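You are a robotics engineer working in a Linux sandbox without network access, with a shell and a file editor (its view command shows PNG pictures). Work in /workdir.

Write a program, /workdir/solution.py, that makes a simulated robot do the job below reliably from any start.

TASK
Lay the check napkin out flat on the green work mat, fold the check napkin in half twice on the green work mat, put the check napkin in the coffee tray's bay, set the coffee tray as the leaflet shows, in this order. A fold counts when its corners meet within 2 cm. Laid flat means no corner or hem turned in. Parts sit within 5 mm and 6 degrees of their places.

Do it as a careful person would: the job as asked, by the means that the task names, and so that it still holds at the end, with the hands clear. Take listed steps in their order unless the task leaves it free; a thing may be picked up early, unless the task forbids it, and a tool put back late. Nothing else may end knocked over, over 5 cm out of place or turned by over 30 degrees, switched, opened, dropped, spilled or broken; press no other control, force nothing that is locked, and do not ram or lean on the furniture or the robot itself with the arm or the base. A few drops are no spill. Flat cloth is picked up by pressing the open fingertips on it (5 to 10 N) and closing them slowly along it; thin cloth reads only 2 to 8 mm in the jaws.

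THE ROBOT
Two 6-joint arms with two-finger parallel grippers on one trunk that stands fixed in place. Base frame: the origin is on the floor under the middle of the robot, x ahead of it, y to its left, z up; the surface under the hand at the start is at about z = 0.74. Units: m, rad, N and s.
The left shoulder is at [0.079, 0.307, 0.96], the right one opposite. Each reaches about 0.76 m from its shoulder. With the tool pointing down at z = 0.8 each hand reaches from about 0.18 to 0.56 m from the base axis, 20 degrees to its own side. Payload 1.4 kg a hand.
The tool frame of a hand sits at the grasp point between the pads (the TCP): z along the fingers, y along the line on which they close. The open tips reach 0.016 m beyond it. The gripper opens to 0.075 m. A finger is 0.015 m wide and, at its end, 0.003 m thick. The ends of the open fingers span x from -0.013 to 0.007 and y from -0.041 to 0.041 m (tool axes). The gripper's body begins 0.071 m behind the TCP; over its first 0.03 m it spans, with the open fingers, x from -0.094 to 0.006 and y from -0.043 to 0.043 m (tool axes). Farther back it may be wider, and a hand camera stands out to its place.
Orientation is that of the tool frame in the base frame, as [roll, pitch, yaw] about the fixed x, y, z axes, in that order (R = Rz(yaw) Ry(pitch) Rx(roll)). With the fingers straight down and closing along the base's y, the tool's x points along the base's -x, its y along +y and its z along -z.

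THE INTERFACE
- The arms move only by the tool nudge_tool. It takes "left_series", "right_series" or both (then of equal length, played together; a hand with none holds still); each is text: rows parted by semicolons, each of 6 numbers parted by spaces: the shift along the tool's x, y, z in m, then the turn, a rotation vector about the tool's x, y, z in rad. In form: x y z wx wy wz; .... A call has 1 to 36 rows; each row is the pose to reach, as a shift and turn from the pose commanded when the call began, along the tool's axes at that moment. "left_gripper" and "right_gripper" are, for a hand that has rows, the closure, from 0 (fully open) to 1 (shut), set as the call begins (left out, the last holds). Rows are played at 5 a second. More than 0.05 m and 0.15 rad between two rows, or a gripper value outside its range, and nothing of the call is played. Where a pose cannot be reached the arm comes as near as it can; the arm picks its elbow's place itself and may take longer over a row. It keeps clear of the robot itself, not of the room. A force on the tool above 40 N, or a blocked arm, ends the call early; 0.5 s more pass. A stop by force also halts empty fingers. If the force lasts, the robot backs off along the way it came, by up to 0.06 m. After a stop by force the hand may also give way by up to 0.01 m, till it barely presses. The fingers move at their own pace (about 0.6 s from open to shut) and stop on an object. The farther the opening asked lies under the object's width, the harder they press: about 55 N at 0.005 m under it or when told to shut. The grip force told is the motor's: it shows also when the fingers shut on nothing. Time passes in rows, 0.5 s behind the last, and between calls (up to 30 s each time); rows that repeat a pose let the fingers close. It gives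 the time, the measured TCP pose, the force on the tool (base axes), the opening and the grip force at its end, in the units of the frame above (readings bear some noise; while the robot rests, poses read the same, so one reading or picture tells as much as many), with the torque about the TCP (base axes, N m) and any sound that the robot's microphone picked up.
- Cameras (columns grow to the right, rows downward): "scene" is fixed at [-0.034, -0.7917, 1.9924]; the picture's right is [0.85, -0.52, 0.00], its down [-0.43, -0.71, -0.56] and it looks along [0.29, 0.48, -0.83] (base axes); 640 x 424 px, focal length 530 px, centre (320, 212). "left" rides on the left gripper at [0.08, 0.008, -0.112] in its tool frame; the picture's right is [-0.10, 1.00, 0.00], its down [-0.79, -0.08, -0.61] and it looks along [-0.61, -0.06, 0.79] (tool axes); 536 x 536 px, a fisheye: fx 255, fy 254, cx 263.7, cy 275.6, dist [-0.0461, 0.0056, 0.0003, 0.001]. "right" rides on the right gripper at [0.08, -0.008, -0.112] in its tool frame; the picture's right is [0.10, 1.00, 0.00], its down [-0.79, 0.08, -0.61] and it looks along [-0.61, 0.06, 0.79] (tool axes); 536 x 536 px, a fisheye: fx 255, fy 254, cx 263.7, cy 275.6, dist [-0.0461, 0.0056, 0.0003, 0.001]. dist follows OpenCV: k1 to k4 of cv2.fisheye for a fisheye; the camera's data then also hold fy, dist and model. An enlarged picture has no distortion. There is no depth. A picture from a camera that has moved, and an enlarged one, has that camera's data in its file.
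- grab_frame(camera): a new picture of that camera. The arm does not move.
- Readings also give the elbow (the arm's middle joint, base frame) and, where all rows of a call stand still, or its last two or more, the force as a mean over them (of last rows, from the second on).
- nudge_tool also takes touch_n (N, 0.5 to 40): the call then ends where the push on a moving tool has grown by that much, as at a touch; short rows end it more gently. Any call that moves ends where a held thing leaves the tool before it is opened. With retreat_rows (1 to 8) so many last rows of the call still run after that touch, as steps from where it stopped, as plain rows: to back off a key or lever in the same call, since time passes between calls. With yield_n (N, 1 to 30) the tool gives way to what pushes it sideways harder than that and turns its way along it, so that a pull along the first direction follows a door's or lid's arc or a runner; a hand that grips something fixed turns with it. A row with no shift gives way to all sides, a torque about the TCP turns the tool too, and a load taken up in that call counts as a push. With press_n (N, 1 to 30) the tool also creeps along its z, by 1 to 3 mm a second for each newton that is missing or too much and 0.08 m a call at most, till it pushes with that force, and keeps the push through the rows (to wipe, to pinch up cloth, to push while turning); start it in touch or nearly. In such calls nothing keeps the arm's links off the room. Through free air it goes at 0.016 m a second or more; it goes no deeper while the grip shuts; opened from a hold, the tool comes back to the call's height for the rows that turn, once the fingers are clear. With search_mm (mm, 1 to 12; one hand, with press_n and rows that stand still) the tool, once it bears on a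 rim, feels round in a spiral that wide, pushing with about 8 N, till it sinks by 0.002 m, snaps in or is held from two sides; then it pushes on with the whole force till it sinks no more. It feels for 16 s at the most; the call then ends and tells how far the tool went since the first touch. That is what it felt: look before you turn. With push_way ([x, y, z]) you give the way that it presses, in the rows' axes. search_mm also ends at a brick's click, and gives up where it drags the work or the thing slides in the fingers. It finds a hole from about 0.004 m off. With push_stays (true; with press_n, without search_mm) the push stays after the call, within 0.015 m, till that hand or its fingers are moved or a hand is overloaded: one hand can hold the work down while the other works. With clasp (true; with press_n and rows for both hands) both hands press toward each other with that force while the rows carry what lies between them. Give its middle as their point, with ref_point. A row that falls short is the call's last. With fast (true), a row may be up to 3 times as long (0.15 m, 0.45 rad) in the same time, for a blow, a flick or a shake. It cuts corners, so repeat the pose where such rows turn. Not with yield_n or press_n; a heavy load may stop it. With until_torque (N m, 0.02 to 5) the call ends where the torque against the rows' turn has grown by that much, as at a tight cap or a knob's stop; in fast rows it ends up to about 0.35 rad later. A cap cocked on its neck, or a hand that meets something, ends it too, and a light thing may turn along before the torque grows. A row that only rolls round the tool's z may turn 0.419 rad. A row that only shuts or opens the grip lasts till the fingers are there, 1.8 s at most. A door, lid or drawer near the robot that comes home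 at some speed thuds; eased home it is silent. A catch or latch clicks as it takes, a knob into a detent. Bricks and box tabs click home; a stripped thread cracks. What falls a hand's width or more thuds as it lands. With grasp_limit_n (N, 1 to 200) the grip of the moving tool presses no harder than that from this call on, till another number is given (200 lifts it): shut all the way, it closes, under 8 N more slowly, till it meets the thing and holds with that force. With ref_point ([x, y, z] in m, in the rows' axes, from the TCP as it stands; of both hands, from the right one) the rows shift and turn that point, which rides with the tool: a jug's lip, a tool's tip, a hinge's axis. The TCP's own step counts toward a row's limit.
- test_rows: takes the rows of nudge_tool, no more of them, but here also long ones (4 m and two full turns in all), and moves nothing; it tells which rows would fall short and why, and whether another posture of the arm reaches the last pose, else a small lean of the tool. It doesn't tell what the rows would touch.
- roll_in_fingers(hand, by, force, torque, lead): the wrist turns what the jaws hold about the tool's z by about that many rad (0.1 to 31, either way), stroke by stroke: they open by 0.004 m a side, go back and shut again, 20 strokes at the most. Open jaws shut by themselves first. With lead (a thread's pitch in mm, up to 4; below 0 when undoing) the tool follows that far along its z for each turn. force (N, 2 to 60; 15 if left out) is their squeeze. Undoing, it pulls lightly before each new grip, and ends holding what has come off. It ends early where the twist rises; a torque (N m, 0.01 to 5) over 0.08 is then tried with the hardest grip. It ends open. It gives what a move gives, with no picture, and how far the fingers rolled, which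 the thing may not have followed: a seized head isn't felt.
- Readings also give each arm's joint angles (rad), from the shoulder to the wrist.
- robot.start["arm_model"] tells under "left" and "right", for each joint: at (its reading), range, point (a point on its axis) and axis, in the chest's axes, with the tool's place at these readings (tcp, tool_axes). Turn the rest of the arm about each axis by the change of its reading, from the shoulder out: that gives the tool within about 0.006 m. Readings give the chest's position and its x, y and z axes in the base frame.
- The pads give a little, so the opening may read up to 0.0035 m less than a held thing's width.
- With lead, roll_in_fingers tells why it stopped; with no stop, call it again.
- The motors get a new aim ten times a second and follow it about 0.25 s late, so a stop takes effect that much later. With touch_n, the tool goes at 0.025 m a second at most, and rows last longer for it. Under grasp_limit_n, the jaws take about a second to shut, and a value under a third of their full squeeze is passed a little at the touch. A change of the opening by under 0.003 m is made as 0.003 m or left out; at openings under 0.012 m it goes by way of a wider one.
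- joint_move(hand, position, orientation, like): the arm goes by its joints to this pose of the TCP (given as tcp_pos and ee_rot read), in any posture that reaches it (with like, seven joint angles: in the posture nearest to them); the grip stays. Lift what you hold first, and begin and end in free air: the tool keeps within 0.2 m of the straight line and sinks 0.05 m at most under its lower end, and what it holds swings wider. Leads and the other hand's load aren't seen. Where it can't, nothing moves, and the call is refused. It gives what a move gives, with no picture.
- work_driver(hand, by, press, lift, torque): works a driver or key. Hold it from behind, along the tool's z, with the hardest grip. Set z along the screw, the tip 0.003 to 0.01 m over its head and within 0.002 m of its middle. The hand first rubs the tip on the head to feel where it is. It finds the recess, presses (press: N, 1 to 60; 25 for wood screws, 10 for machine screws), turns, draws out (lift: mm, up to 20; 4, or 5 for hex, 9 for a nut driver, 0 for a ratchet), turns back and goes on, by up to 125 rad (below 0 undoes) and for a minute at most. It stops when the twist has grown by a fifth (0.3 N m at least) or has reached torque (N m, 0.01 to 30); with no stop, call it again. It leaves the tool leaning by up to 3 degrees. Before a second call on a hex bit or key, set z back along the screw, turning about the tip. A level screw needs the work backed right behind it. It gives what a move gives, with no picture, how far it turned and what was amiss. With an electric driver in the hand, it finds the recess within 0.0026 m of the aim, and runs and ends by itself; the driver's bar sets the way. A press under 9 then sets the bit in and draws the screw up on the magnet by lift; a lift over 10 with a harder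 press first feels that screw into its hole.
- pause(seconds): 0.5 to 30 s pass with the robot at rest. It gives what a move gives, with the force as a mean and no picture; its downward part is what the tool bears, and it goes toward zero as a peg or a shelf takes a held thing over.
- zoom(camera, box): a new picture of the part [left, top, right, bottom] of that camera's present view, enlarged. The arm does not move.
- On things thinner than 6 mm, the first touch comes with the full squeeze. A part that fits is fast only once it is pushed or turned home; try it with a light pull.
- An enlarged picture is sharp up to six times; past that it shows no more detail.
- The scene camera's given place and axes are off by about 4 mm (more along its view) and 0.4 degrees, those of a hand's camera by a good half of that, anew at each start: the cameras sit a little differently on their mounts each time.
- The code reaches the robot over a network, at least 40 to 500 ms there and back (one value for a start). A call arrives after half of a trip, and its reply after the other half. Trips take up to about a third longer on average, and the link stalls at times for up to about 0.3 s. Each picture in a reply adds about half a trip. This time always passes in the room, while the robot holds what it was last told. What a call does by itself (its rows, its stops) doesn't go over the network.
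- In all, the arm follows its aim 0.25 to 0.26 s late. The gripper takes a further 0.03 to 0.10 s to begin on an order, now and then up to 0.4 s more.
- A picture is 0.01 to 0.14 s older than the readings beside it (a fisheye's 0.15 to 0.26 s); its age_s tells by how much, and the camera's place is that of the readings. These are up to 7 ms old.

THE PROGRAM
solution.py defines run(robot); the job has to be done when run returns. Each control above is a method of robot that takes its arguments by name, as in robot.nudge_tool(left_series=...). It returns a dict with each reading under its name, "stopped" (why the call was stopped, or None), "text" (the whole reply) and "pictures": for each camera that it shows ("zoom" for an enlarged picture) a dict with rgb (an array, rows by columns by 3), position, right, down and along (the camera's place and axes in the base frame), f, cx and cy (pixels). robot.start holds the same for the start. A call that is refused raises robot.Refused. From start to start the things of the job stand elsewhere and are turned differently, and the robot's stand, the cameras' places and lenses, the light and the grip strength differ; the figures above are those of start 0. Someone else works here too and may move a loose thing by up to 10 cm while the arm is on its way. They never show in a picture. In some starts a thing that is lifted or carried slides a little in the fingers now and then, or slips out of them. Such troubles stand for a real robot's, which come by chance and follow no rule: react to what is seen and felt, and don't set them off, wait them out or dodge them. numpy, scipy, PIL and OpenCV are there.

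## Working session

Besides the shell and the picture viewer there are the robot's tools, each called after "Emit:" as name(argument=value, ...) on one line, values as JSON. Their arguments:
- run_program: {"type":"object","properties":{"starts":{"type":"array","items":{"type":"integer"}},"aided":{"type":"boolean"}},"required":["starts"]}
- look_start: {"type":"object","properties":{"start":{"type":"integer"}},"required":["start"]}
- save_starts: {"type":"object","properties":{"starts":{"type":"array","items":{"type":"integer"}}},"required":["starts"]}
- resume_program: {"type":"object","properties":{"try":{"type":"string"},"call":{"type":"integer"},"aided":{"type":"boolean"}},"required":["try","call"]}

Start 0 reads:
clock: 0.0
left_tcp_pos: [0.2934, 0.4116, 0.9608]
left_ee_rot: [3.133, -0.007, 3.141]
left_contact_force: [1.0, -0.9, -0.4]
left_moment: [0.0, 0.0, 0.03]
left_grip_width: 0.0749
left_grip_force: 0.0
left_joint angles: [-0.377, 0.108, 0.0, 1.789, 1.248, 1.581, -0.377]
left_elbow: [0.105, 0.318, 1.2219]
right_tcp_pos: [0.337, -0.2049, 0.9646]
right_ee_rot: [3.133, 0.003, -3.14]
right_contact_force: [-0.4, 0.4, -0.1]
right_moment: [0.02, 0.02, 0.0]
right_grip_width: 0.0749
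right_grip_force: 0.1
right_joint angles: [0.284, 0.234, 0.0, 1.623, 1.278, 1.564, 0.283]
right_elbow: [0.1378, -0.2771, 1.2169]
chest position: [0.0001, 0.0001, 0.96]
chest axes: [[1.0, 0.0, 0.0], [0.0, 1.0, 0.0], [0.0, 0.0, 1.0]]
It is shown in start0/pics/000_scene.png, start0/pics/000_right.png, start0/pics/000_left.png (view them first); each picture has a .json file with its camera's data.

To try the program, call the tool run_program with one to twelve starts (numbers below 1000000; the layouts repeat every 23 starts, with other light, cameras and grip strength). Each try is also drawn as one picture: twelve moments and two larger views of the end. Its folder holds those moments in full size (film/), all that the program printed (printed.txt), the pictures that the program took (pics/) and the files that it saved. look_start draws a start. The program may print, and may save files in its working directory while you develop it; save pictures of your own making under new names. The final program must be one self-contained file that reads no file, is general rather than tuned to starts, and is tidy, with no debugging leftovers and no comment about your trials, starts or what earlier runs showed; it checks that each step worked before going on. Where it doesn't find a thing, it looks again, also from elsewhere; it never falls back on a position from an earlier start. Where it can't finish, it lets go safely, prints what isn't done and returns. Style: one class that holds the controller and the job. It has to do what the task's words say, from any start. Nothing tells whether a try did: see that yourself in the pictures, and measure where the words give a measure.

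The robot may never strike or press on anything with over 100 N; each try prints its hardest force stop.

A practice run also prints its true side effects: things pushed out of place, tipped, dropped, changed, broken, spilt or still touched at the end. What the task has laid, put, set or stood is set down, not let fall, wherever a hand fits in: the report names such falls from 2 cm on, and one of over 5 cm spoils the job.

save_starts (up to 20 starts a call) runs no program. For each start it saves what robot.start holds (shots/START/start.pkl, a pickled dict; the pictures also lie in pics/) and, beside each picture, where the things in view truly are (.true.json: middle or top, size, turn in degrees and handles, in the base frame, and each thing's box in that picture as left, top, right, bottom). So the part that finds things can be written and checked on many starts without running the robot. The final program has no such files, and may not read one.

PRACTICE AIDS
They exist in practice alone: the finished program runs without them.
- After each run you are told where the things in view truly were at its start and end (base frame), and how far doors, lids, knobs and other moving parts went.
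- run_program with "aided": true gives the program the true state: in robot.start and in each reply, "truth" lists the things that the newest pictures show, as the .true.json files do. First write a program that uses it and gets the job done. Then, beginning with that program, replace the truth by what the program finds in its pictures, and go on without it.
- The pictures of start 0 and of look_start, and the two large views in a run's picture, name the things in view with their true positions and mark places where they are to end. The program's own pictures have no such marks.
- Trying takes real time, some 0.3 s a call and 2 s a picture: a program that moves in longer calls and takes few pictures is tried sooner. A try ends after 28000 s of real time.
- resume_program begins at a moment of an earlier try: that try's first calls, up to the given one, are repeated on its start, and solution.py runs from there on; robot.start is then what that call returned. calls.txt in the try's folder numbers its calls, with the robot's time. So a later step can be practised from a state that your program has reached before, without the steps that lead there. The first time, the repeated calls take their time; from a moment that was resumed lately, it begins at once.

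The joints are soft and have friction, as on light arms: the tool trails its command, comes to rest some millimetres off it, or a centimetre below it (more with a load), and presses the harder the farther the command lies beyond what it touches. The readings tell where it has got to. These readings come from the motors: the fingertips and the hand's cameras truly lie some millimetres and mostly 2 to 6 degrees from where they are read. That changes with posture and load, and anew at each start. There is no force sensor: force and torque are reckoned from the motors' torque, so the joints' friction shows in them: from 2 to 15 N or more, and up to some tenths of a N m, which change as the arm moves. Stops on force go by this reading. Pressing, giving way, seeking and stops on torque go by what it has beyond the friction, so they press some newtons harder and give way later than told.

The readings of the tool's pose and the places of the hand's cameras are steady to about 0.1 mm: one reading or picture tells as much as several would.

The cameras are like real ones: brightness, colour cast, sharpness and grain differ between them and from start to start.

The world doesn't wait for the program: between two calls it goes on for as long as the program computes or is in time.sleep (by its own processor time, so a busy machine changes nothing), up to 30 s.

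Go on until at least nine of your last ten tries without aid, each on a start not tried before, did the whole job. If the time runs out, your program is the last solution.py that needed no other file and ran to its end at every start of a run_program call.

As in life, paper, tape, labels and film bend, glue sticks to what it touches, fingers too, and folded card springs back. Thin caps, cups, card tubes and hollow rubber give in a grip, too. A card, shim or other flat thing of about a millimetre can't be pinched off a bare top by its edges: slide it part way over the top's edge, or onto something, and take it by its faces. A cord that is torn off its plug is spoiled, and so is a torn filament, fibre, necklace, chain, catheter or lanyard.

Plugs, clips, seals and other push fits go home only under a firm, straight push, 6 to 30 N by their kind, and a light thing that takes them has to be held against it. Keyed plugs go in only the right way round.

```bash
cd /workdir; ls -laR . | head -50; cat start0/pics/*.json; nproc; free -g; python3 -V; pip list 2>/dev/null
```

```text
.:
total 16
drwxr-xr-x  4 agent agent 4096 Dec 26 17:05 .
drwxr-xr-x 22 root  root  4096 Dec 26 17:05 ..
drwxr-xr-x  2 agent agent 4096 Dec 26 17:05 pics
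drwxr-xr-x  3 agent agent 4096 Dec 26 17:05 start0

./pics:
total 8
drwxr-xr-x 2 agent agent 4096 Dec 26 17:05 .
drwxr-xr-x 4 agent agent 4096 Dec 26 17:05 ..

./start0:
total 12
drwxr-xr-x 3 agent agent 4096 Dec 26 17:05 .
drwxr-xr-x 4 agent agent 4096 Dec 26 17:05 ..
drwxr-xr-x 2 agent agent 4096 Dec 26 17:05 pics

./start0/pics:
total 1232
drwxr-xr-x 2 agent agent   4096 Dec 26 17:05 .
drwxr-xr-x 3 agent agent   4096 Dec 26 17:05 ..
-rw-r--r-- 1 agent agent    274 Jan  1  1970 000_left.json
-rw-r--r-- 1 agent agent 374025 Jan  1  1970 000_left.png
-rw-r--r-- 1 agent agent    272 Jan  1  1970 000_right.json
-rw-r--r-- 1 agent agent 416364 Jan  1  1970 000_right.png
-rw-r--r-- 1 agent agent    199 Jan  1  1970 000_scene.json
-rw-r--r-- 1 agent agent 445784 Jan  1  1970 000_scene.png
{"position": [0.2138, 0.4186, 1.0734], "right": [0.0978, 0.9952, 0.0073], "down": [0.7922, -0.0823, 0.6047], "along": [0.6024, -0.0534, -0.7965], "f": 255.0, "cx": 263.7, "cy": 275.6, "fy": 254.0, "dist": [-0.0461, 0.0056, 0.0003, 0.001], "model": "fisheye", "age_s": 0.246}{"position": [0.2572, -0.2134, 1.0767], "right": [-0.0974, 0.9952, 0.0084], "down": [0.7853, 0.0716, 0.615], "along": [0.6114, 0.0665, -0.7885], "f": 255.0, "cx": 263.7, "cy": 275.6, "fy": 254.0, "dist": [-0.0461, 0.0056, 0.0003, 0.001], "model": "fisheye", "age_s": 0.25}{"position": [-0.034, -0.7917, 1.9924], "right": [0.8527, -0.5225, 0.0], "down": [-0.4336, -0.7076, -0.5579], "along": [0.2915, 0.4757, -0.8299], "f": 529.6, "cx": 320.0, "cy": 212.0, "age_s": 0.069}2
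               total        used        free      shared  buff/cache   available
Mem:               3           0           3           0           0           3
Swap:              0           0           0
Python 3.13.15
```

View /workdir/start0/pics/000_scene.png

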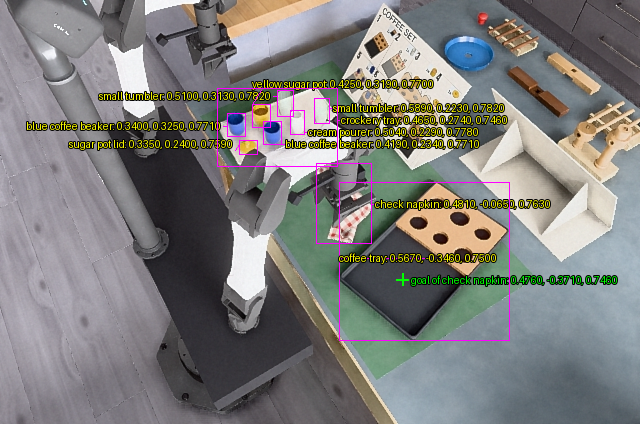

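View /workdir/start0/pics/000_right.png

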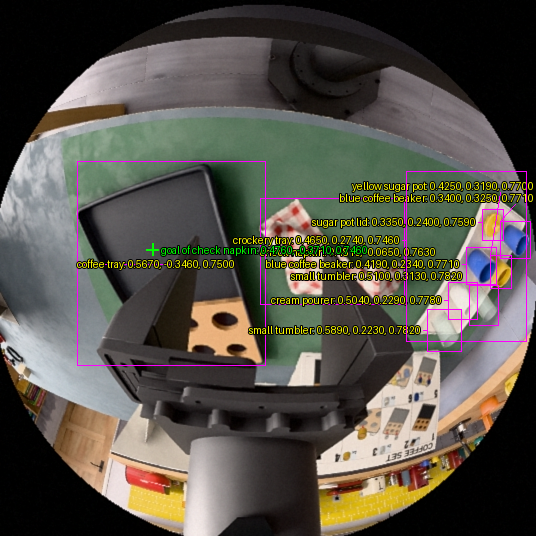

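View /workdir/start0/pics/000_left.png

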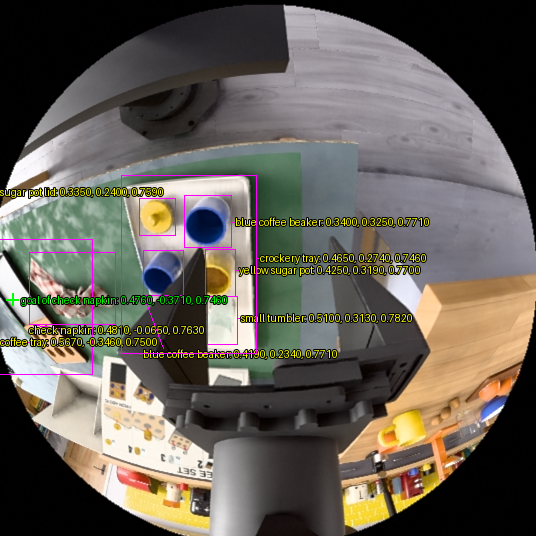

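Emit:
save_starts(starts=[0,1,2,3,4,5,6,7,8,9,10,11,12,13,14,15,16,17,18,19])

```text
shots/0: start.pkl, pics/000_scene.true.json, pics/000_right.true.json, pics/000_left.true.json
shots/1: start.pkl, pics/000_scene.true.json, pics/000_right.true.json, pics/000_left.true.json
shots/2: start.pkl, pics/000_scene.true.json, pics/000_right.true.json, pics/000_left.true.json
shots/3: start.pkl, pics/000_scene.true.json, pics/000_right.true.json, pics/000_left.true.json
shots/4: start.pkl, pics/000_scene.true.json, pics/000_right.true.json, pics/000_left.true.json
shots/5: start.pkl, pics/000_scene.true.json, pics/000_right.true.json, pics/000_left.true.json
shots/6: start.pkl, pics/000_scene.true.json, pics/000_right.true.json, pics/000_left.true.json
shots/7: start.pkl, pics/000_scene.true.json, pics/000_right.true.json, pics/000_left.true.json
shots/8: start.pkl, pics/000_scene.true.json, pics/000_right.true.json, pics/000_left.true.json
shots/9: start.pkl, pics/000_scene.true.json, pics/000_right.true.json, pics/000_left.true.json
shots/10: start.pkl, pics/000_scene.true.json, pics/000_right.true.json, pics/000_left.true.json
shots/11: start.pkl, pics/000_scene.true.json, pics/000_right.true.json, pics/000_left.true.json
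shots/12: start.pkl, pics/000_scene.true.json, pics/000_right.true.json, pics/000_left.true.json
shots/13: start.pkl, pics/000_scene.true.json, pics/000_right.true.json, pics/000_left.true.json
shots/14: start.pkl, pics/000_scene.true.json, pics/000_right.true.json, pics/000_left.true.json
shots/15: start.pkl, pics/000_scene.true.json, pics/000_right.true.json, pics/000_left.true.json
shots/16: start.pkl, pics/000_scene.true.json, pics/000_right.true.json, pics/000_left.true.json
shots/17: start.pkl, pics/000_scene.true.json, pics/000_right.true.json, pics/000_left.true.json
shots/18: start.pkl, pics/000_scene.true.json, pics/000_right.true.json, pics/000_left.true.json
shots/19: start.pkl, pics/000_scene.true.json, pics/000_right.true.json, pics/000_left.true.json
```

Emit:
save_starts(starts=[20,21,22])

```text
shots/20: start.pkl, pics/000_scene.true.json, pics/000_right.true.json, pics/000_left.true.json
shots/21: start.pkl, pics/000_scene.true.json, pics/000_right.true.json, pics/000_left.true.json
shots/22: start.pkl, pics/000_scene.true.json, pics/000_right.true.json, pics/000_left.true.json
```

```bash
cd /workdir; ls shots/0 shots/0/pics; cat shots/0/pics/000_scene.true.json; python3 -c "
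import pickle
s=pickle.load(open('shots/0/start.pkl','rb'))
for k,v in s.items():
    if k=='pictures':
        for c,p in v.items(): print(c,{a:(b if a!='rgb' else b.shape) for a,b in p.items()})
    else: print(k,':',v)
import numpy,scipy,cv2,PIL
print(numpy.__version__,scipy.__version__,cv2.__version__,PIL.__version__)
"; python3 -c "import matplotlib" ; python3 -c "import mujoco"; python3 -c "import skimage"; which gcc g++
```

```text
shots/0:
pics
start.pkl

shots/0/pics:
000_left.json
000_left.png
000_left.true.json
000_right.json
000_right.png
000_right.true.json
000_scene.json
000_scene.png
000_scene.true.json
{"time_s": 0.0, "things": [{"name": "check napkin", "centre": [0.481, -0.065, 0.763], "corners": [[0.481, 0.06, 0.743], [0.372, -0.16, 0.741], [0.421, -0.207, 0.742], [0.52, 0.063, 0.743]], "top_z": 0.816, "own_corners": [[0.52, 0.063, 0.743], [0.489, -0.054, 0.74], [0.372, -0.16, 0.741], [0.527, -0.074, 0.751]], "lies_open": 0.2, "box": [316, 163, 371, 243]}, {"name": "coffee tray's bay", "top": [0.476, -0.371, 0.746], "size": [0.234, 0.224], "yaw": -75.0}, {"name": "coffee tray", "centre": [0.567, -0.346, 0.75], "size": [0.25, 0.43, 0.02], "yaw": -75.0, "tilt": 0, "foot_top_z": [0.74, 0.76], "box": [339, 182, 509, 340]}, {"name": "blue coffee beaker", "centre": [0.34, 0.325, 0.771], "size": [0.054, 0.051, 0.052], "yaw": -94.0, "tilt": 0, "foot_top_z": [0.745, 0.797], "box": [227, 113, 245, 136]}, {"name": "blue coffee beaker", "centre": [0.419, 0.234, 0.771], "size": [0.054, 0.051, 0.052], "yaw": -94.0, "tilt": 0, "foot_top_z": [0.745, 0.797], "box": [263, 121, 281, 144]}, {"name": "cream pourer", "centre": [0.504, 0.229, 0.778], "size": [0.042, 0.042, 0.066], "yaw": -94.0, "tilt": 0, "foot_top_z": [0.745, 0.811], "box": [290, 110, 304, 134]}, {"name": "small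 tumbler", "centre": [0.51, 0.313, 0.782], "size": [0.047, 0.045, 0.075], "yaw": -94.0, "tilt": 0, "foot_top_z": [0.745, 0.82], "box": [277, 90, 293, 116]}, {"name": "small tumbler", "centre": [0.589, 0.223, 0.782], "size": [0.047, 0.045, 0.075], "yaw": -94.0, "tilt": 0, "foot_top_z": [0.745, 0.82], "box": [314, 98, 329, 123]}, {"name": "yellow sugar pot", "centre": [0.425, 0.319, 0.77], "size": [0.054, 0.054, 0.05], "yaw": -94.0, "tilt": 0, "foot_top_z": [0.745, 0.795], "box": [252, 104, 270, 127]}, {"name": "sugar pot lid", "centre": [0.335, 0.24, 0.759], "size": [0.054, 0.054, 0.028], "yaw": -94.0, "tilt": 0, "foot_top_z": [0.745, 0.773], "box": [239, 140, 257, 154]}, {"name": "crockery tray", "centre": [0.465, 0.274, 0.746], "size": [0.19, 0.36, 0.012], "yaw": -94.0, "tilt": 0, "foot_top_z": [0.74, 0.752], "box": [217, 88, 337, 166]}]}stopped : None
text : clock: 0.0
left_tcp_pos: [0.2934, 0.4116, 0.9608]
left_ee_rot: [3.133, -0.007, 3.141]
left_contact_force: [1.0, -0.9, -0.4]
left_moment: [0.0, 0.0, 0.03]
left_grip_width: 0.0749
left_grip_force: 0.0
left_joint angles: [-0.377, 0.108, 0.0, 1.789, 1.248, 1.581, -0.377]
left_elbow: [0.105, 0.318, 1.2219]
right_tcp_pos: [0.337, -0.2049, 0.9646]
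right_ee_rot: [3.133, 0.003, -3.14]
right_contact_force: [-0.4, 0.4, -0.1]
right_moment: [0.02, 0.02, 0.0]
right_grip_width: 0.0749
right_grip_force: 0.1
right_joint angles: [0.284, 0.234, 0.0, 1.623, 1.278, 1.564, 0.283]
right_elbow: [0.1378, -0.2771, 1.2169]
chest position: [0.0001, 0.0001, 0.96]
chest axes: [[1.0, 0.0, 0.0], [0.0, 1.0, 0.0], [0.0, 0.0, 1.0]]
clock : 0.0
left_tcp_pos : [0.2934, 0.4116, 0.9608]
left_ee_rot : [3.133, -0.007, 3.141]
left_contact_force : [1.0, -0.9, -0.4]
left_moment : [0.0, 0.0, 0.03]
left_grip_width : 0.0749
left_grip_force : 0.0
left_joint angles : [-0.377, 0.108, 0.0, 1.789, 1.248, 1.581, -0.377]
left_elbow : [0.105, 0.318, 1.2219]
right_tcp_pos : [0.337, -0.2049, 0.9646]
right_ee_rot : [3.133, 0.003, -3.14]
right_contact_force : [-0.4, 0.4, -0.1]
right_moment : [0.02, 0.02, 0.0]
right_grip_width : 0.0749
right_grip_force : 0.1
right_joint angles : [0.284, 0.234, 0.0, 1.623, 1.278, 1.564, 0.283]
right_elbow : [0.1378, -0.2771, 1.2169]
chest position : [0.0001, 0.0001, 0.96]
chest axes : [[1.0, 0.0, 0.0], [0.0, 1.0, 0.0], [0.0, 0.0, 1.0]]
scene {'position': array([-0.034 , -0.7917,  1.9924]), 'right': array([ 0.8527, -0.5225,  0.    ]), 'down': array([-0.4336, -0.7076, -0.5579]), 'along': array([ 0.2915,  0.4757, -0.8299]), 'f': 529.6, 'cx': 320.0, 'cy': 212.0, 'age_s': 0.069, 'rgb': (424, 640, 3)}
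right {'position': array([ 0.2572, -0.2134,  1.0767]), 'right': array([-0.0974,  0.9952,  0.0084]), 'down': array([0.7853, 0.0716, 0.615 ]), 'along': array([ 0.6114,  0.0665, -0.7885]), 'f': 255.0, 'cx': 263.7, 'cy': 275.6, 'fy': 254.0, 'dist': array([-0.0461,  0.0056,  0.0003,  0.001 ]), 'model': 'fisheye', 'age_s': 0.25, 'rgb': (536, 536, 3)}
left {'position': array([0.2138, 0.4186, 1.0734]), 'right': array([0.0978, 0.9952, 0.0073]), 'down': array([ 0.7922, -0.0823,  0.6047]), 'along': array([ 0.6024, -0.0534, -0.7965]), 'f': 255.0, 'cx': 263.7, 'cy': 275.6, 'fy': 254.0, 'dist': array([-0.0461,  0.0056,  0.0003,  0.001 ]), 'model': 'fisheye', 'age_s': 0.246, 'rgb': (536, 536, 3)}
arm_model : {'left': {'at': [-0.37699, 0.10821, 0.0, 1.78826, 1.24861, 1.58074, -0.37629], 'range': [[-2.58309, 3.01942], [-1.53589, 2.05949], [0.0, 0.0], [0.03491, 3.05433], [-1.53589, 1.53589], [0.03491, 3.10669], [-2.05949, 2.05949]], 'point': [[0.06, 0.3, -0.0409], [0.0786, 0.3073, 0.0], [0.0786, 0.3073, 0.0], [0.1051, 0.3178, 0.2625], [0.3388, 0.4104, 0.2409], [0.3752, 0.4248, 0.1668], [0.3383, 0.4106, 0.1316]], 'axis': [[0.0, 0.0, -1.0], [-0.3682, 0.9297, 0.0], [0.0, 0.0, 0.0], [-0.3682, 0.9297, 0.0], [-0.3682, 0.9297, 0.0], [0.9297, 0.3682, -0.0034], [0.0068, -0.0079, 0.9999]], 'slides': [False, False, False, False, False, False, False], 'tcp': [0.2934, 0.4116, 0.0009], 'tool_axes': [[-1.0, -0.0008, 0.0068], [-0.0007, 1.0, 0.0079], [-0.0068, 0.0079, -0.9999]]}, 'right': {'at': [0.28484, 0.23422, 0.0, 1.62281, 1.2781, 1.56399, 0.28362], 'range': [[-2.58309, 3.01942], [-1.53589, 2.05949], [0.0, 0.0], [0.03491, 3.05433], [-1.53589, 1.53589], [0.03491, 3.10669], [-2.05949, 2.05949]], 'point': [[0.06, -0.3, -0.0409], [0.0792, -0.2944, 0.0], [0.0792, -0.2944, 0.0], [0.138, -0.2771, 0.2568], [0.3798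, -0.2063, 0.2452], [0.4182, -0.1951, 0.1715], [0.3804, -0.2059, 0.1359]], 'axis': [[0.0, 0.0, 1.0], [-0.281, 0.9597, 0.0], [0.0, 0.0, 0.0], [-0.281, 0.9597, 0.0], [-0.281, 0.9597, 0.0], [-0.9597, -0.281, -0.0065], [0.0043, 0.0084, -1.0]], 'slides': [False, False, False, False, False, False, False], 'tcp': [0.337, -0.2049, 0.0047], 'tool_axes': [[-1.0, -0.0012, -0.0043], [-0.0013, 1.0, 0.0084], [0.0043, 0.0084, -1.0]]}}
2.3.5 1.16.1 4.12.0 12.3.0Traceback (most recent call last):
  File "<string>", line 1, in <module>
    import matplotlib
ModuleNotFoundError: No module named 'matplotlib'
Traceback (most recent call last):
  File "<string>", line 1, in <module>
    import skimage
ModuleNotFoundError: No module named 'skimage'
which: no gcc in (/usr/local/sbin:/usr/local/bin:/usr/sbin:/usr/bin:/sbin:/bin)
which: no g++ in (/usr/local/sbin:/usr/local/bin:/usr/sbin:/usr/bin:/sbin:/bin)
```

```bash
cd /workdir; mkdir -p v; cat > mont.py <<'E'
import sys,cv2,numpy as np
def mont(files,cols,out,scale=1.0,labels=None):
    ims=[]
    for i,f in enumerate(files):
        im=cv2.imread(f) if isinstance(f,str) else f
        if scale!=1: im=cv2.resize(im,None,fx=scale,fy=scale,interpolation=cv2.INTER_AREA if scale<1 else cv2.INTER_CUBIC)
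        im=im.copy()
        if labels is not None: cv2.putText(im,str(labels[i]),(4,18),0,0.6,(0,255,255),2)
        ims.append(im)
    H=max(i.shape[0] for i in ims);W=max(i.shape[1] for i in ims)
    rows=(len(ims)+cols-1)//cols
    M=np.zeros((rows*H,cols*W,3),np.uint8)
    for i,im in enumerate(ims):
        M[i//cols*H:i//cols*H+im.shape[0],i%cols*W:i%cols*W+im.shape[1]]=im
    cv2.imwrite(out,M)
if __name__=='__main__':
    import os
    mont(sys.argv[4:],int(sys.argv[2]),sys.argv[1],float(sys.argv[3]),[os.path.basename(f)[:-4] for f in sys.argv[4:]])
E
python3 -c "
from mont import *
for k in range(0,23,6):
    r=list(range(k,min(k+6,23)))
    mont([f'shots/{i}/pics/000_scene.png' for i in r],3,f'v/s{k}.png',1,r)
"
```

```text
(no output)
```

View /workdir/v/s0.png

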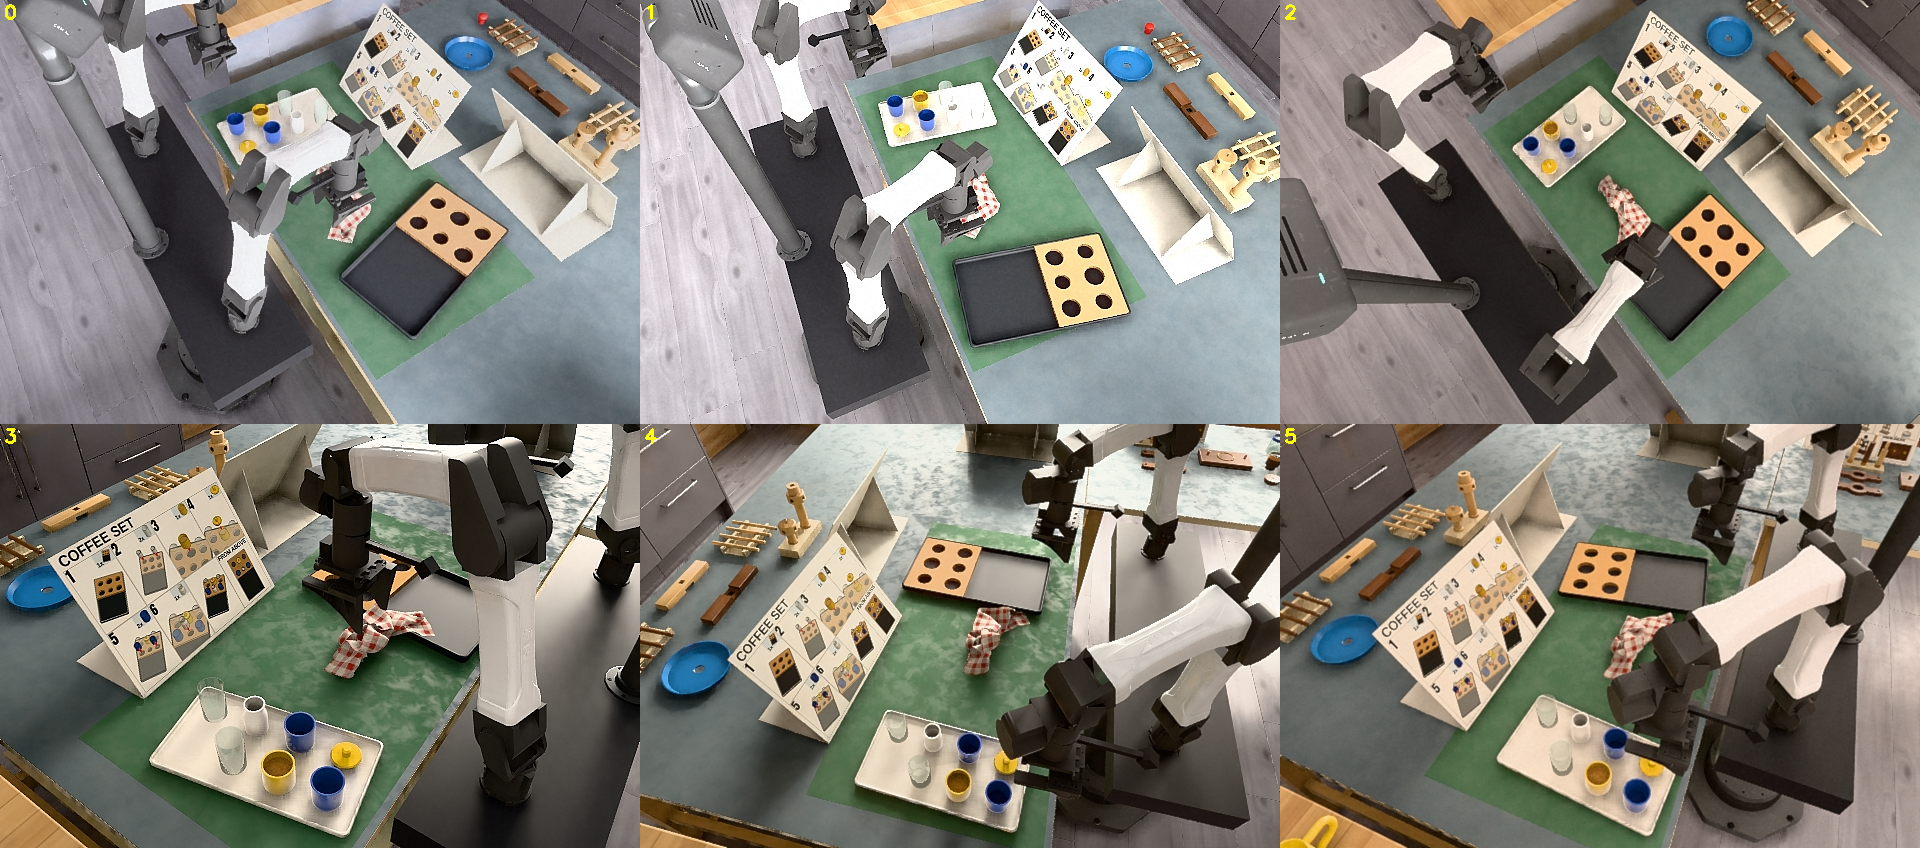

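View /workdir/v/s6.png

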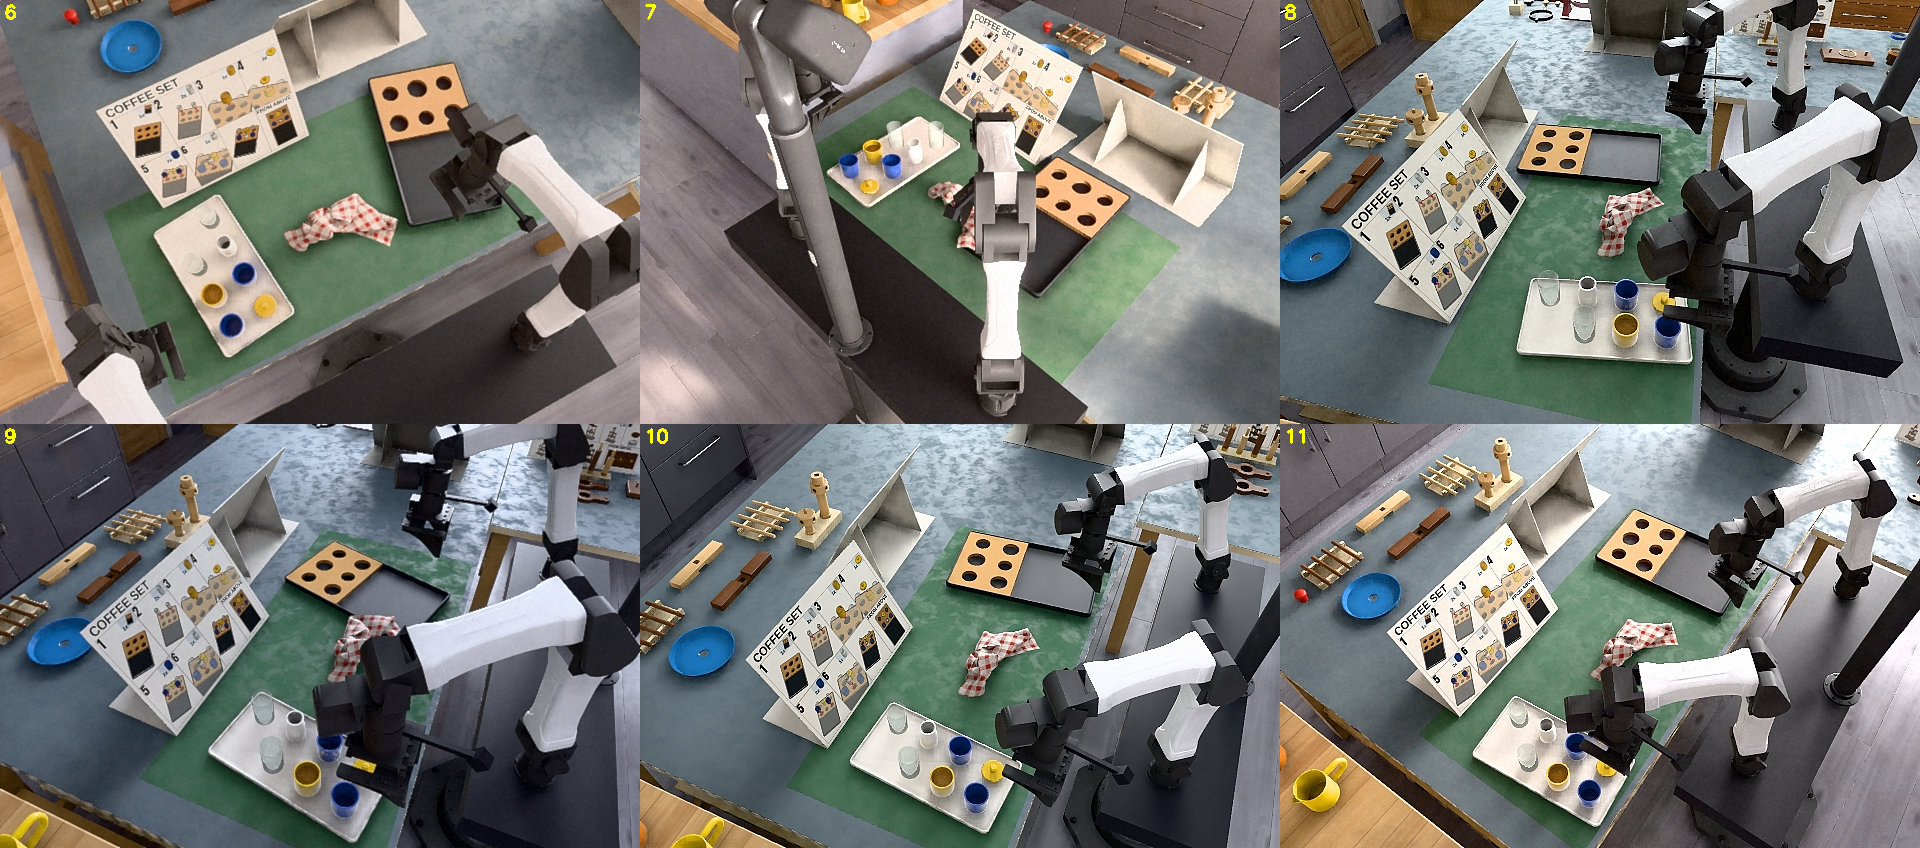

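```bash
cd /workdir; python3 -c "
import json
for i in range(23):
    T={}
    t=json.load(open(f'shots/{i}/pics/000_scene.true.json'))
    print('==',i)
    for th in t['things']:
        if 'napkin' in th['name']: print('  nap',th['centre'],th.get('top_z'),th.get('lies_open'),th.get('own_corners'))
        elif 'tray' in th['name']: print('  ',th['name'],th.get('centre',th.get('top')),th['size'],th['yaw'])
    print('   ',[(th['name'],th['size']) for th in t['things'] if 'napkin' not in th['name'] and 'tray' not in th['name']] if i<4 else sorted(th['name'] for th in t['things'] if 'napkin' not in th['name'] and 'tray' not in th['name']))
"
```

```text
== 0
  nap [0.481, -0.065, 0.763] 0.816 0.2 [[0.52, 0.063, 0.743], [0.489, -0.054, 0.74], [0.372, -0.16, 0.741], [0.527, -0.074, 0.751]]
   coffee tray's bay [0.476, -0.371, 0.746] [0.234, 0.224] -75.0
   coffee tray [0.567, -0.346, 0.75] [0.25, 0.43, 0.02] -75.0
   crockery tray [0.465, 0.274, 0.746] [0.19, 0.36, 0.012] -94.0
    [('blue coffee beaker', [0.054, 0.051, 0.052]), ('blue coffee beaker', [0.054, 0.051, 0.052]), ('cream pourer', [0.042, 0.042, 0.066]), ('small tumbler', [0.047, 0.045, 0.075]), ('small tumbler', [0.047, 0.045, 0.075]), ('yellow sugar pot', [0.054, 0.054, 0.05]), ('sugar pot lid', [0.054, 0.054, 0.028])]
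== 1
  nap [0.481, 0.035, 0.763] 0.816 0.2 [[0.52, 0.163, 0.743], [0.489, 0.046, 0.74], [0.372, -0.06, 0.741], [0.527, 0.026, 0.751]]
   coffee tray's bay [0.424, -0.297, 0.746] [0.234, 0.224] -101.0
   coffee tray [0.517, -0.315, 0.75] [0.25, 0.43, 0.02] -101.0
   crockery tray [0.492, 0.367, 0.746] [0.19, 0.36, 0.012] -97.0
    [('green work mat', [0.51, 1.0]), ('blue coffee beaker', [0.054, 0.051, 0.052]), ('blue coffee beaker', [0.054, 0.051, 0.052]), ('cream pourer', [0.042, 0.042, 0.066]), ('small tumbler', [0.047, 0.045, 0.075]), ('small tumbler', [0.047, 0.045, 0.075]), ('yellow sugar pot', [0.054, 0.054, 0.05]), ('sugar pot lid', [0.054, 0.054, 0.028])]
== 2
  nap [0.481, -0.065, 0.763] 0.816 0.2 [[0.52, 0.063, 0.743], [0.489, -0.054, 0.74], [0.372, -0.16, 0.741], [0.527, -0.074, 0.751]]
   coffee tray's bay [0.444, -0.341, 0.746] [0.234, 0.224] -85.0
   coffee tray [0.539, -0.333, 0.75] [0.25, 0.43, 0.02] -85.0
   crockery tray [0.499, 0.256, 0.746] [0.19, 0.36, 0.012] -85.0
    [('green work mat', [0.51, 1.0]), ('blue coffee beaker', [0.054, 0.051, 0.052]), ('blue coffee beaker', [0.054, 0.051, 0.052]), ('cream pourer', [0.042, 0.042, 0.066]), ('small tumbler', [0.047, 0.045, 0.075]), ('small tumbler', [0.047, 0.045, 0.075]), ('yellow sugar pot', [0.054, 0.054, 0.05]), ('sugar pot lid', [0.054, 0.054, 0.028])]
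== 3
  nap [0.425, 0.035, 0.762] 0.805 0.21 [[0.462, 0.161, 0.741], [0.439, 0.046, 0.74], [0.321, -0.051, 0.747], [0.468, 0.016, 0.775]]
   coffee tray's bay [0.346, -0.141, 0.746] [0.234, 0.224] -94.0
   coffee tray [0.441, -0.147, 0.75] [0.25, 0.43, 0.02] -94.0
   crockery tray [0.423, 0.388, 0.746] [0.19, 0.36, 0.012] -78.0
    [('green work mat', [0.51, 1.0]), ('blue coffee beaker', [0.054, 0.051, 0.052]), ('blue coffee beaker', [0.054, 0.051, 0.052]), ('cream pourer', [0.042, 0.042, 0.066]), ('small tumbler', [0.047, 0.045, 0.075]), ('small tumbler', [0.047, 0.045, 0.075]), ('yellow sugar pot', [0.054, 0.054, 0.05]), ('sugar pot lid', [0.054, 0.054, 0.028])]
== 4
  nap [0.478, 0.038, 0.763] 0.811 0.19 [[0.519, 0.164, 0.743], [0.489, 0.046, 0.74], [0.37, -0.049, 0.741], [0.52, 0.039, 0.769]]
   coffee tray's bay [0.461, -0.21, 0.746] [0.234, 0.224] -92.0
   coffee tray [0.556, -0.213, 0.75] [0.25, 0.43, 0.02] -92.0
   crockery tray [0.498, 0.42, 0.746] [0.19, 0.36, 0.012] -93.0
    ['blue coffee beaker', 'blue coffee beaker', 'cream pourer', 'green work mat', 'small tumbler', 'small tumbler', 'sugar pot lid', 'yellow sugar pot']
== 5
  nap [0.431, 0.135, 0.763] 0.816 0.2 [[0.47, 0.263, 0.743], [0.439, 0.146, 0.74], [0.322, 0.04, 0.741], [0.477, 0.126, 0.751]]
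   coffee tray's bay [0.422, -0.134, 0.746] [0.234, 0.224] -80.0
   coffee tray [0.515, -0.117, 0.75] [0.25, 0.43, 0.02] -80.0
   crockery tray [0.413, 0.483, 0.746] [0.19, 0.36, 0.012] -94.0
    ['blue coffee beaker', 'blue coffee beaker', 'cream pourer', 'small tumbler', 'small tumbler', 'sugar pot lid', 'yellow sugar pot']
== 6
  nap [0.481, -0.065, 0.763] 0.816 0.2 [[0.52, 0.063, 0.743], [0.489, -0.054, 0.74], [0.372, -0.16, 0.741], [0.527, -0.074, 0.751]]
   coffee tray's bay [0.478, -0.372, 0.746] [0.234, 0.224] -104.0
   coffee tray [0.57, -0.395, 0.75] [0.25, 0.43, 0.02] -104.0
   crockery tray [0.496, 0.237, 0.746] [0.19, 0.36, 0.012] -82.0
    ['blue coffee beaker', 'blue coffee beaker', 'cream pourer', 'green work mat', 'small tumbler', 'small tumbler', 'sugar pot lid', 'yellow sugar pot']
== 7
  nap [0.429, 0.136, 0.767] 0.821 0.2 [[0.462, 0.262, 0.742], [0.439, 0.146, 0.74], [0.318, 0.054, 0.76], [0.474, 0.121, 0.755]]
   coffee tray's bay [0.46, -0.057, 0.746] [0.234, 0.224] -88.0
   coffee tray [0.555, -0.053, 0.75] [0.25, 0.43, 0.02] -88.0
   crockery tray [0.438, 0.421, 0.746] [0.19, 0.36, 0.012] -92.0
    ['blue coffee beaker', 'blue coffee beaker', 'cream pourer', 'small tumbler', 'small tumbler', 'sugar pot lid', 'yellow sugar pot']
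== 8
  nap [0.481, 0.085, 0.763] 0.816 0.2 [[0.52, 0.213, 0.743], [0.489, 0.096, 0.74], [0.372, -0.01, 0.741], [0.527, 0.076, 0.751]]
   coffee tray's bay [0.524, -0.193, 0.746] [0.234, 0.224] -86.0
   coffee tray [0.619, -0.186, 0.75] [0.25, 0.43, 0.02] -86.0
   crockery tray [0.462, 0.387, 0.746] [0.19, 0.36, 0.012] -82.0
    ['blue coffee beaker', 'blue coffee beaker', 'cream pourer', 'small tumbler', 'small tumbler', 'sugar pot lid', 'yellow sugar pot']
== 9
  nap [0.48, 0.036, 0.765] 0.817 0.21 [[0.516, 0.164, 0.743], [0.489, 0.046, 0.74], [0.371, -0.043, 0.748], [0.525, 0.027, 0.747]]
   coffee tray's bay [0.446, -0.169, 0.746] [0.234, 0.224] -106.0
   coffee tray [0.537, -0.196, 0.75] [0.25, 0.43, 0.02] -106.0
   crockery tray [0.484, 0.383, 0.746] [0.19, 0.36, 0.012] -99.0
    ['blue coffee beaker', 'blue coffee beaker', 'cream pourer', 'small tumbler', 'small tumbler', 'sugar pot lid', 'yellow sugar pot']
== 10
  nap [0.531, 0.085, 0.763] 0.816 0.2 [[0.57, 0.213, 0.743], [0.539, 0.096, 0.74], [0.422, -0.01, 0.741], [0.577, 0.076, 0.751]]
   coffee tray's bay [0.458, -0.276, 0.746] [0.234, 0.224] -84.0
   coffee tray [0.552, -0.266, 0.75] [0.25, 0.43, 0.02] -84.0
   crockery tray [0.536, 0.416, 0.746] [0.19, 0.36, 0.012] -95.0
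    ['blue coffee beaker', 'blue coffee beaker', 'cream pourer', 'green work mat', 'small tumbler', 'small tumbler', 'sugar pot lid', 'yellow sugar pot']
== 11
  nap [0.481, 0.135, 0.763] 0.816 0.2 [[0.52, 0.263, 0.743], [0.489, 0.146, 0.74], [0.372, 0.04, 0.741], [0.527, 0.126, 0.751]]
   coffee tray's bay [0.445, -0.223, 0.746] [0.234, 0.224] -86.0
   coffee tray [0.539, -0.217, 0.75] [0.25, 0.43, 0.02] -86.0
   crockery tray [0.455, 0.506, 0.746] [0.19, 0.36, 0.012] -85.0
    ['blue coffee beaker', 'blue coffee beaker', 'cream pourer', 'small tumbler', 'small tumbler', 'sugar pot lid', 'yellow sugar pot']
== 12
  nap [0.377, 0.035, 0.762] 0.806 0.21 [[0.417, 0.16, 0.743], [0.388, 0.046, 0.74], [0.271, -0.059, 0.743], [0.425, 0.03, 0.768]]
   coffee tray's bay [0.32, -0.197, 0.746] [0.234, 0.224] -89.0
   coffee tray [0.415, -0.196, 0.75] [0.25, 0.43, 0.02] -89.0
   crockery tray [0.389, 0.379, 0.746] [0.19, 0.36, 0.012] -89.0
    ['blue coffee beaker', 'blue coffee beaker', 'cream pourer', 'green work mat', 'small tumbler', 'small tumbler', 'sugar pot lid', 'yellow sugar pot']
== 13
  nap [0.481, 0.085, 0.763] 0.816 0.2 [[0.52, 0.213, 0.743], [0.489, 0.096, 0.74], [0.372, -0.01, 0.741], [0.527, 0.076, 0.751]]
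   coffee tray's bay [0.503, -0.204, 0.746] [0.234, 0.224] -75.0
   coffee tray [0.595, -0.18, 0.75] [0.25, 0.43, 0.02] -75.0
   crockery tray [0.469, 0.402, 0.746] [0.19, 0.36, 0.012] -77.0
    ['blue coffee beaker', 'blue coffee beaker', 'cream pourer', 'small tumbler', 'small tumbler', 'sugar pot lid', 'yellow sugar pot']
== 14
  nap [0.531, 0.035, 0.763] 0.816 0.2 [[0.57, 0.163, 0.743], [0.539, 0.046, 0.74], [0.422, -0.06, 0.741], [0.577, 0.026, 0.751]]
   coffee tray's bay [0.512, -0.258, 0.746] [0.234, 0.224] -87.0
   coffee tray [0.607, -0.253, 0.75] [0.25, 0.43, 0.02] -87.0
   crockery tray [0.515, 0.408, 0.746] [0.19, 0.36, 0.012] -92.0
    ['blue coffee beaker', 'blue coffee beaker', 'cream pourer', 'small tumbler', 'small tumbler', 'sugar pot lid', 'yellow sugar pot']
== 15
  nap [0.48, 0.036, 0.766] 0.815 0.2 [[0.518, 0.162, 0.743], [0.489, 0.046, 0.74], [0.376, -0.054, 0.741], [0.523, 0.02, 0.746]]
   coffee tray's bay [0.532, -0.157, 0.746] [0.234, 0.224] -91.0
   coffee tray [0.627, -0.158, 0.75] [0.25, 0.43, 0.02] -91.0
   crockery tray [0.466, 0.401, 0.746] [0.19, 0.36, 0.012] -90.0
    ['blue coffee beaker', 'blue coffee beaker', 'cream pourer', 'green work mat', 'small tumbler', 'small tumbler', 'sugar pot lid', 'yellow sugar pot']
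== 16
  nap [0.477, 0.085, 0.762] 0.806 0.2 [[0.518, 0.211, 0.743], [0.489, 0.096, 0.74], [0.371, -0.001, 0.744], [0.523, 0.08, 0.769]]
   coffee tray's bay [0.459, -0.135, 0.746] [0.234, 0.224] -91.0
   coffee tray [0.554, -0.137, 0.75] [0.25, 0.43, 0.02] -91.0
   crockery tray [0.486, 0.447, 0.746] [0.19, 0.36, 0.012] -98.0
    ['blue coffee beaker', 'blue coffee beaker', 'cream pourer', 'small tumbler', 'small tumbler', 'sugar pot lid', 'yellow sugar pot']
== 17
  nap [0.47, -0.014, 0.759] 0.796 0.22 [[0.5, 0.118, 0.741], [0.49, -0.004, 0.74], [0.372, -0.095, 0.749], [0.499, -0.02, 0.778]]
   coffee tray's bay [0.519, -0.213, 0.746] [0.234, 0.224] -89.0
   coffee tray [0.614, -0.212, 0.75] [0.25, 0.43, 0.02] -89.0
   crockery tray [0.452, 0.275, 0.746] [0.19, 0.36, 0.012] -86.0
    ['blue coffee beaker', 'blue coffee beaker', 'cream pourer', 'green work mat', 'small tumbler', 'small tumbler', 'sugar pot lid', 'yellow sugar pot']
== 18
  nap [0.531, -0.015, 0.763] 0.816 0.2 [[0.57, 0.113, 0.743], [0.539, -0.004, 0.74], [0.422, -0.11, 0.741], [0.577, -0.024, 0.751]]
   coffee tray's bay [0.478, -0.317, 0.746] [0.234, 0.224] -90.0
   coffee tray [0.573, -0.318, 0.75] [0.25, 0.43, 0.02] -90.0
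   crockery tray [0.506, 0.35, 0.746] [0.19, 0.36, 0.012] -88.0
    ['blue coffee beaker', 'blue coffee beaker', 'cream pourer', 'small tumbler', 'small tumbler', 'sugar pot lid', 'yellow sugar pot']
== 19
  nap [0.481, 0.035, 0.763] 0.816 0.2 [[0.52, 0.163, 0.743], [0.489, 0.046, 0.74], [0.372, -0.06, 0.741], [0.527, 0.026, 0.751]]
   coffee tray's bay [0.449, -0.318, 0.746] [0.234, 0.224] -87.0
   coffee tray [0.544, -0.313, 0.75] [0.25, 0.43, 0.02] -87.0
   crockery tray [0.471, 0.375, 0.746] [0.19, 0.36, 0.012] -86.0
    ['blue coffee beaker', 'blue coffee beaker', 'cream pourer', 'small tumbler', 'small tumbler', 'sugar pot lid', 'yellow sugar pot']
== 20
  nap [0.481, -0.015, 0.763] 0.816 0.2 [[0.52, 0.113, 0.743], [0.489, -0.004, 0.74], [0.372, -0.11, 0.741], [0.527, -0.024, 0.751]]
   coffee tray's bay [0.441, -0.325, 0.746] [0.234, 0.224] -88.0
   coffee tray [0.536, -0.321, 0.75] [0.25, 0.43, 0.02] -88.0
   crockery tray [0.464, 0.305, 0.746] [0.19, 0.36, 0.012] -87.0
    ['blue coffee beaker', 'blue coffee beaker', 'cream pourer', 'small tumbler', 'small tumbler', 'sugar pot lid', 'yellow sugar pot']
== 21
  nap [0.48, 0.084, 0.764] 0.811 0.21 [[0.519, 0.213, 0.743], [0.489, 0.096, 0.74], [0.37, -0.002, 0.747], [0.528, 0.073, 0.758]]
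   coffee tray's bay [0.413, -0.095, 0.746] [0.234, 0.224] -91.0
   coffee tray [0.508, -0.097, 0.75] [0.25, 0.43, 0.02] -91.0
   crockery tray [0.476, 0.466, 0.746] [0.19, 0.36, 0.012] -87.0
    ['blue coffee beaker', 'blue coffee beaker', 'cream pourer', 'small tumbler', 'small tumbler', 'sugar pot lid', 'yellow sugar pot']
== 22
  nap [0.481, 0.035, 0.763] 0.816 0.2 [[0.52, 0.163, 0.743], [0.489, 0.046, 0.74], [0.372, -0.06, 0.741], [0.527, 0.026, 0.751]]
   coffee tray's bay [0.441, -0.267, 0.746] [0.234, 0.224] -101.0
   coffee tray [0.534, -0.285, 0.75] [0.25, 0.43, 0.02] -101.0
   crockery tray [0.484, 0.385, 0.746] [0.19, 0.36, 0.012] -87.0
    ['blue coffee beaker', 'blue coffee beaker', 'cream pourer', 'small tumbler', 'small tumbler', 'sugar pot lid', 'yellow sugar pot']
```

```bash
cd /workdir; cat > solution.py <<'E'
import numpy as np, cv2
def run(robot):
    for n,b in dict(leaf=[45,50,285,275],nap=[310,160,450,270],crock=[140,240,400,420]).items():
        r=robot.zoom(camera='scene',box=b)
        p=r['pictures']['zoom']
        print(n,{k:(v if k!='rgb' else v.shape) for k,v in p.items()})
    print(r['text'])
    r=robot.nudge_tool(left_series='0 0 -0.02 0 0 0')
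    print(r['text']); print(r.keys(), r['pictures'].keys())
    print([m for m in dir(robot) if not m.startswith('_')])
E
```

```text
(no output)
```

Emit:
run_program(starts=[3])

```text
start 3: the program ran to its end; ended at 2 s after 4 calls; force stops 0; side effects: none; picture: runs/003_start3/film.png
truly, at the start (base frame, m): check napkin middle [0.425, 0.035, 0.762], its own corners [[0.462, 0.161, 0.741], [0.439, 0.046, 0.74], [0.321, -0.051, 0.747], [0.468, 0.016, 0.775]], 21% lying open; green work mat top [0.47, 0.05, 0.74], turned 0.0 degrees; coffee tray's bay top [0.346, -0.141, 0.746], turned -94.0 degrees; coffee tray middle [0.441, -0.147, 0.75], turned -94.0 degrees; blue coffee beaker middle [0.29, 0.402, 0.771], turned -78.0 degrees; blue coffee beaker middle [0.391, 0.337, 0.771], turned -78.0 degrees; cream pourer middle [0.474, 0.356, 0.778], turned -78.0 degrees; small tumbler middle [0.456, 0.439, 0.782], turned -78.0 degrees; small tumbler middle [0.557, 0.374, 0.782], turned -78.0 degrees; yellow sugar pot middle [0.373, 0.42, 0.77], turned -78.0 degrees; sugar pot lid middle [0.308, 0.319, 0.759], turned -78.0 degrees; crockery tray middle [0.423, 0.388, 0.746], turned -78.0 degrees
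truly, at the end (base frame, m): check napkin middle [0.425, 0.035, 0.762], its own corners [[0.462, 0.161, 0.741], [0.439, 0.046, 0.74], [0.321, -0.051, 0.747], [0.468, 0.016, 0.775]], 21% lying open; green work mat top [0.47, 0.05, 0.74], turned 0.0 degrees; coffee tray's bay top [0.346, -0.141, 0.746], turned -94.0 degrees; coffee tray middle [0.441, -0.147, 0.75], turned -94.0 degrees; blue coffee beaker middle [0.29, 0.402, 0.771], turned -78.0 degrees; blue coffee beaker middle [0.391, 0.337, 0.771], turned -78.0 degrees; cream pourer middle [0.474, 0.356, 0.778], turned -78.0 degrees; small tumbler middle [0.456, 0.439, 0.782], turned -78.0 degrees; small tumbler middle [0.557, 0.374, 0.782], turned -78.0 degrees; yellow sugar pot middle [0.373, 0.42, 0.77], turned -78.0 degrees; sugar pot lid middle [0.308, 0.319, 0.759], turned -78.0 degrees; crockery tray middle [0.423, 0.388, 0.746], turned -78.0 degrees
leaf {'position': array([0.0234, 0.8088, 1.5309]), 'right': array([-0.8236, -0.5671,  0.    ]), 'down': array([-0.3756,  0.5454, -0.7493]), 'along': array([ 0.425 , -0.6171, -0.6622]), 'f': 1046.2, 'cx': 603.0, 'cy': 305.3, 'age_s': 0.105, 'rgb': (424, 640, 3)}
nap {'position': array([0.0234, 0.8088, 1.5309]), 'right': array([-0.8236, -0.5671,  0.    ]), 'down': array([-0.3756,  0.5454, -0.7493]), 'along': array([ 0.425 , -0.6171, -0.6622]), 'f': 2140.0, 'cx': 88.7, 'cy': 200.4, 'age_s': 0.078, 'rgb': (424, 640, 3)}
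crock {'position': array([0.0234, 0.8088, 1.5309]), 'right': array([-0.8236, -0.5671,  0.    ]), 'down': array([-0.3756,  0.5454, -0.7493]), 'along': array([ 0.425 , -0.6171, -0.6622]), 'f': 1307.8, 'cx': 437.8, 'cy': -66.0, 'age_s': 0.088, 'rgb': (424, 640, 3)}
2.36 times; it has an f, cx and cy of its own
clock: 2.1
left_tcp_pos: [0.3433, 0.1953, 0.982]
left_ee_rot: [-3.14, 0.002, -3.141]
left_contact_force: [-1.7, 0.0, -0.4]
left_moment: [-0.03, -0.03, 0.0]
left_grip_width: 0.0749
left_grip_force: 0.0
left_joint angles: [0.309, 0.272, 0.0, 1.506, 1.361, 1.569, 0.309]
left_elbow: [0.147, 0.272, 1.2139]
right_tcp_pos: [0.2571, -0.089, 1.0186]
right_ee_rot: [3.131, 0.0, -3.138]
right_contact_force: [0.1, 0.0, 0.1]
right_moment: [0.01, -0.02, -0.02]
right_grip_width: 0.0749
right_grip_force: 0.1
right_joint angles: [0.714, 0.188, 0.0, 1.464, 1.482, 1.562, 0.712]
right_elbow: [0.1132, -0.254, 1.2191]
left joints allow a turn about the tool's z of: [2.443, -1.745]
chest position: [-0.0, 0.0, 0.9601]
chest axes: [[1.0, 0.0, 0.0], [0.0, 1.0, 0.0], [0.0, 0.0, 1.0]]
dict_keys(['stopped', 'text', 'clock', 'left_tcp_pos', 'left_ee_rot', 'left_contact_force', 'left_moment', 'left_grip_width', 'left_grip_force', 'left_joint angles', 'left_elbow', 'right_tcp_pos', 'right_ee_rot', 'right_contact_force', 'right_moment', 'right_grip_width', 'right_grip_force', 'right_joint angles', 'right_elbow', "left joints allow a turn about the tool's z of", 'chest position', 'chest axes', 'pictures']) dict_keys([])
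['Refused', 'start']
```

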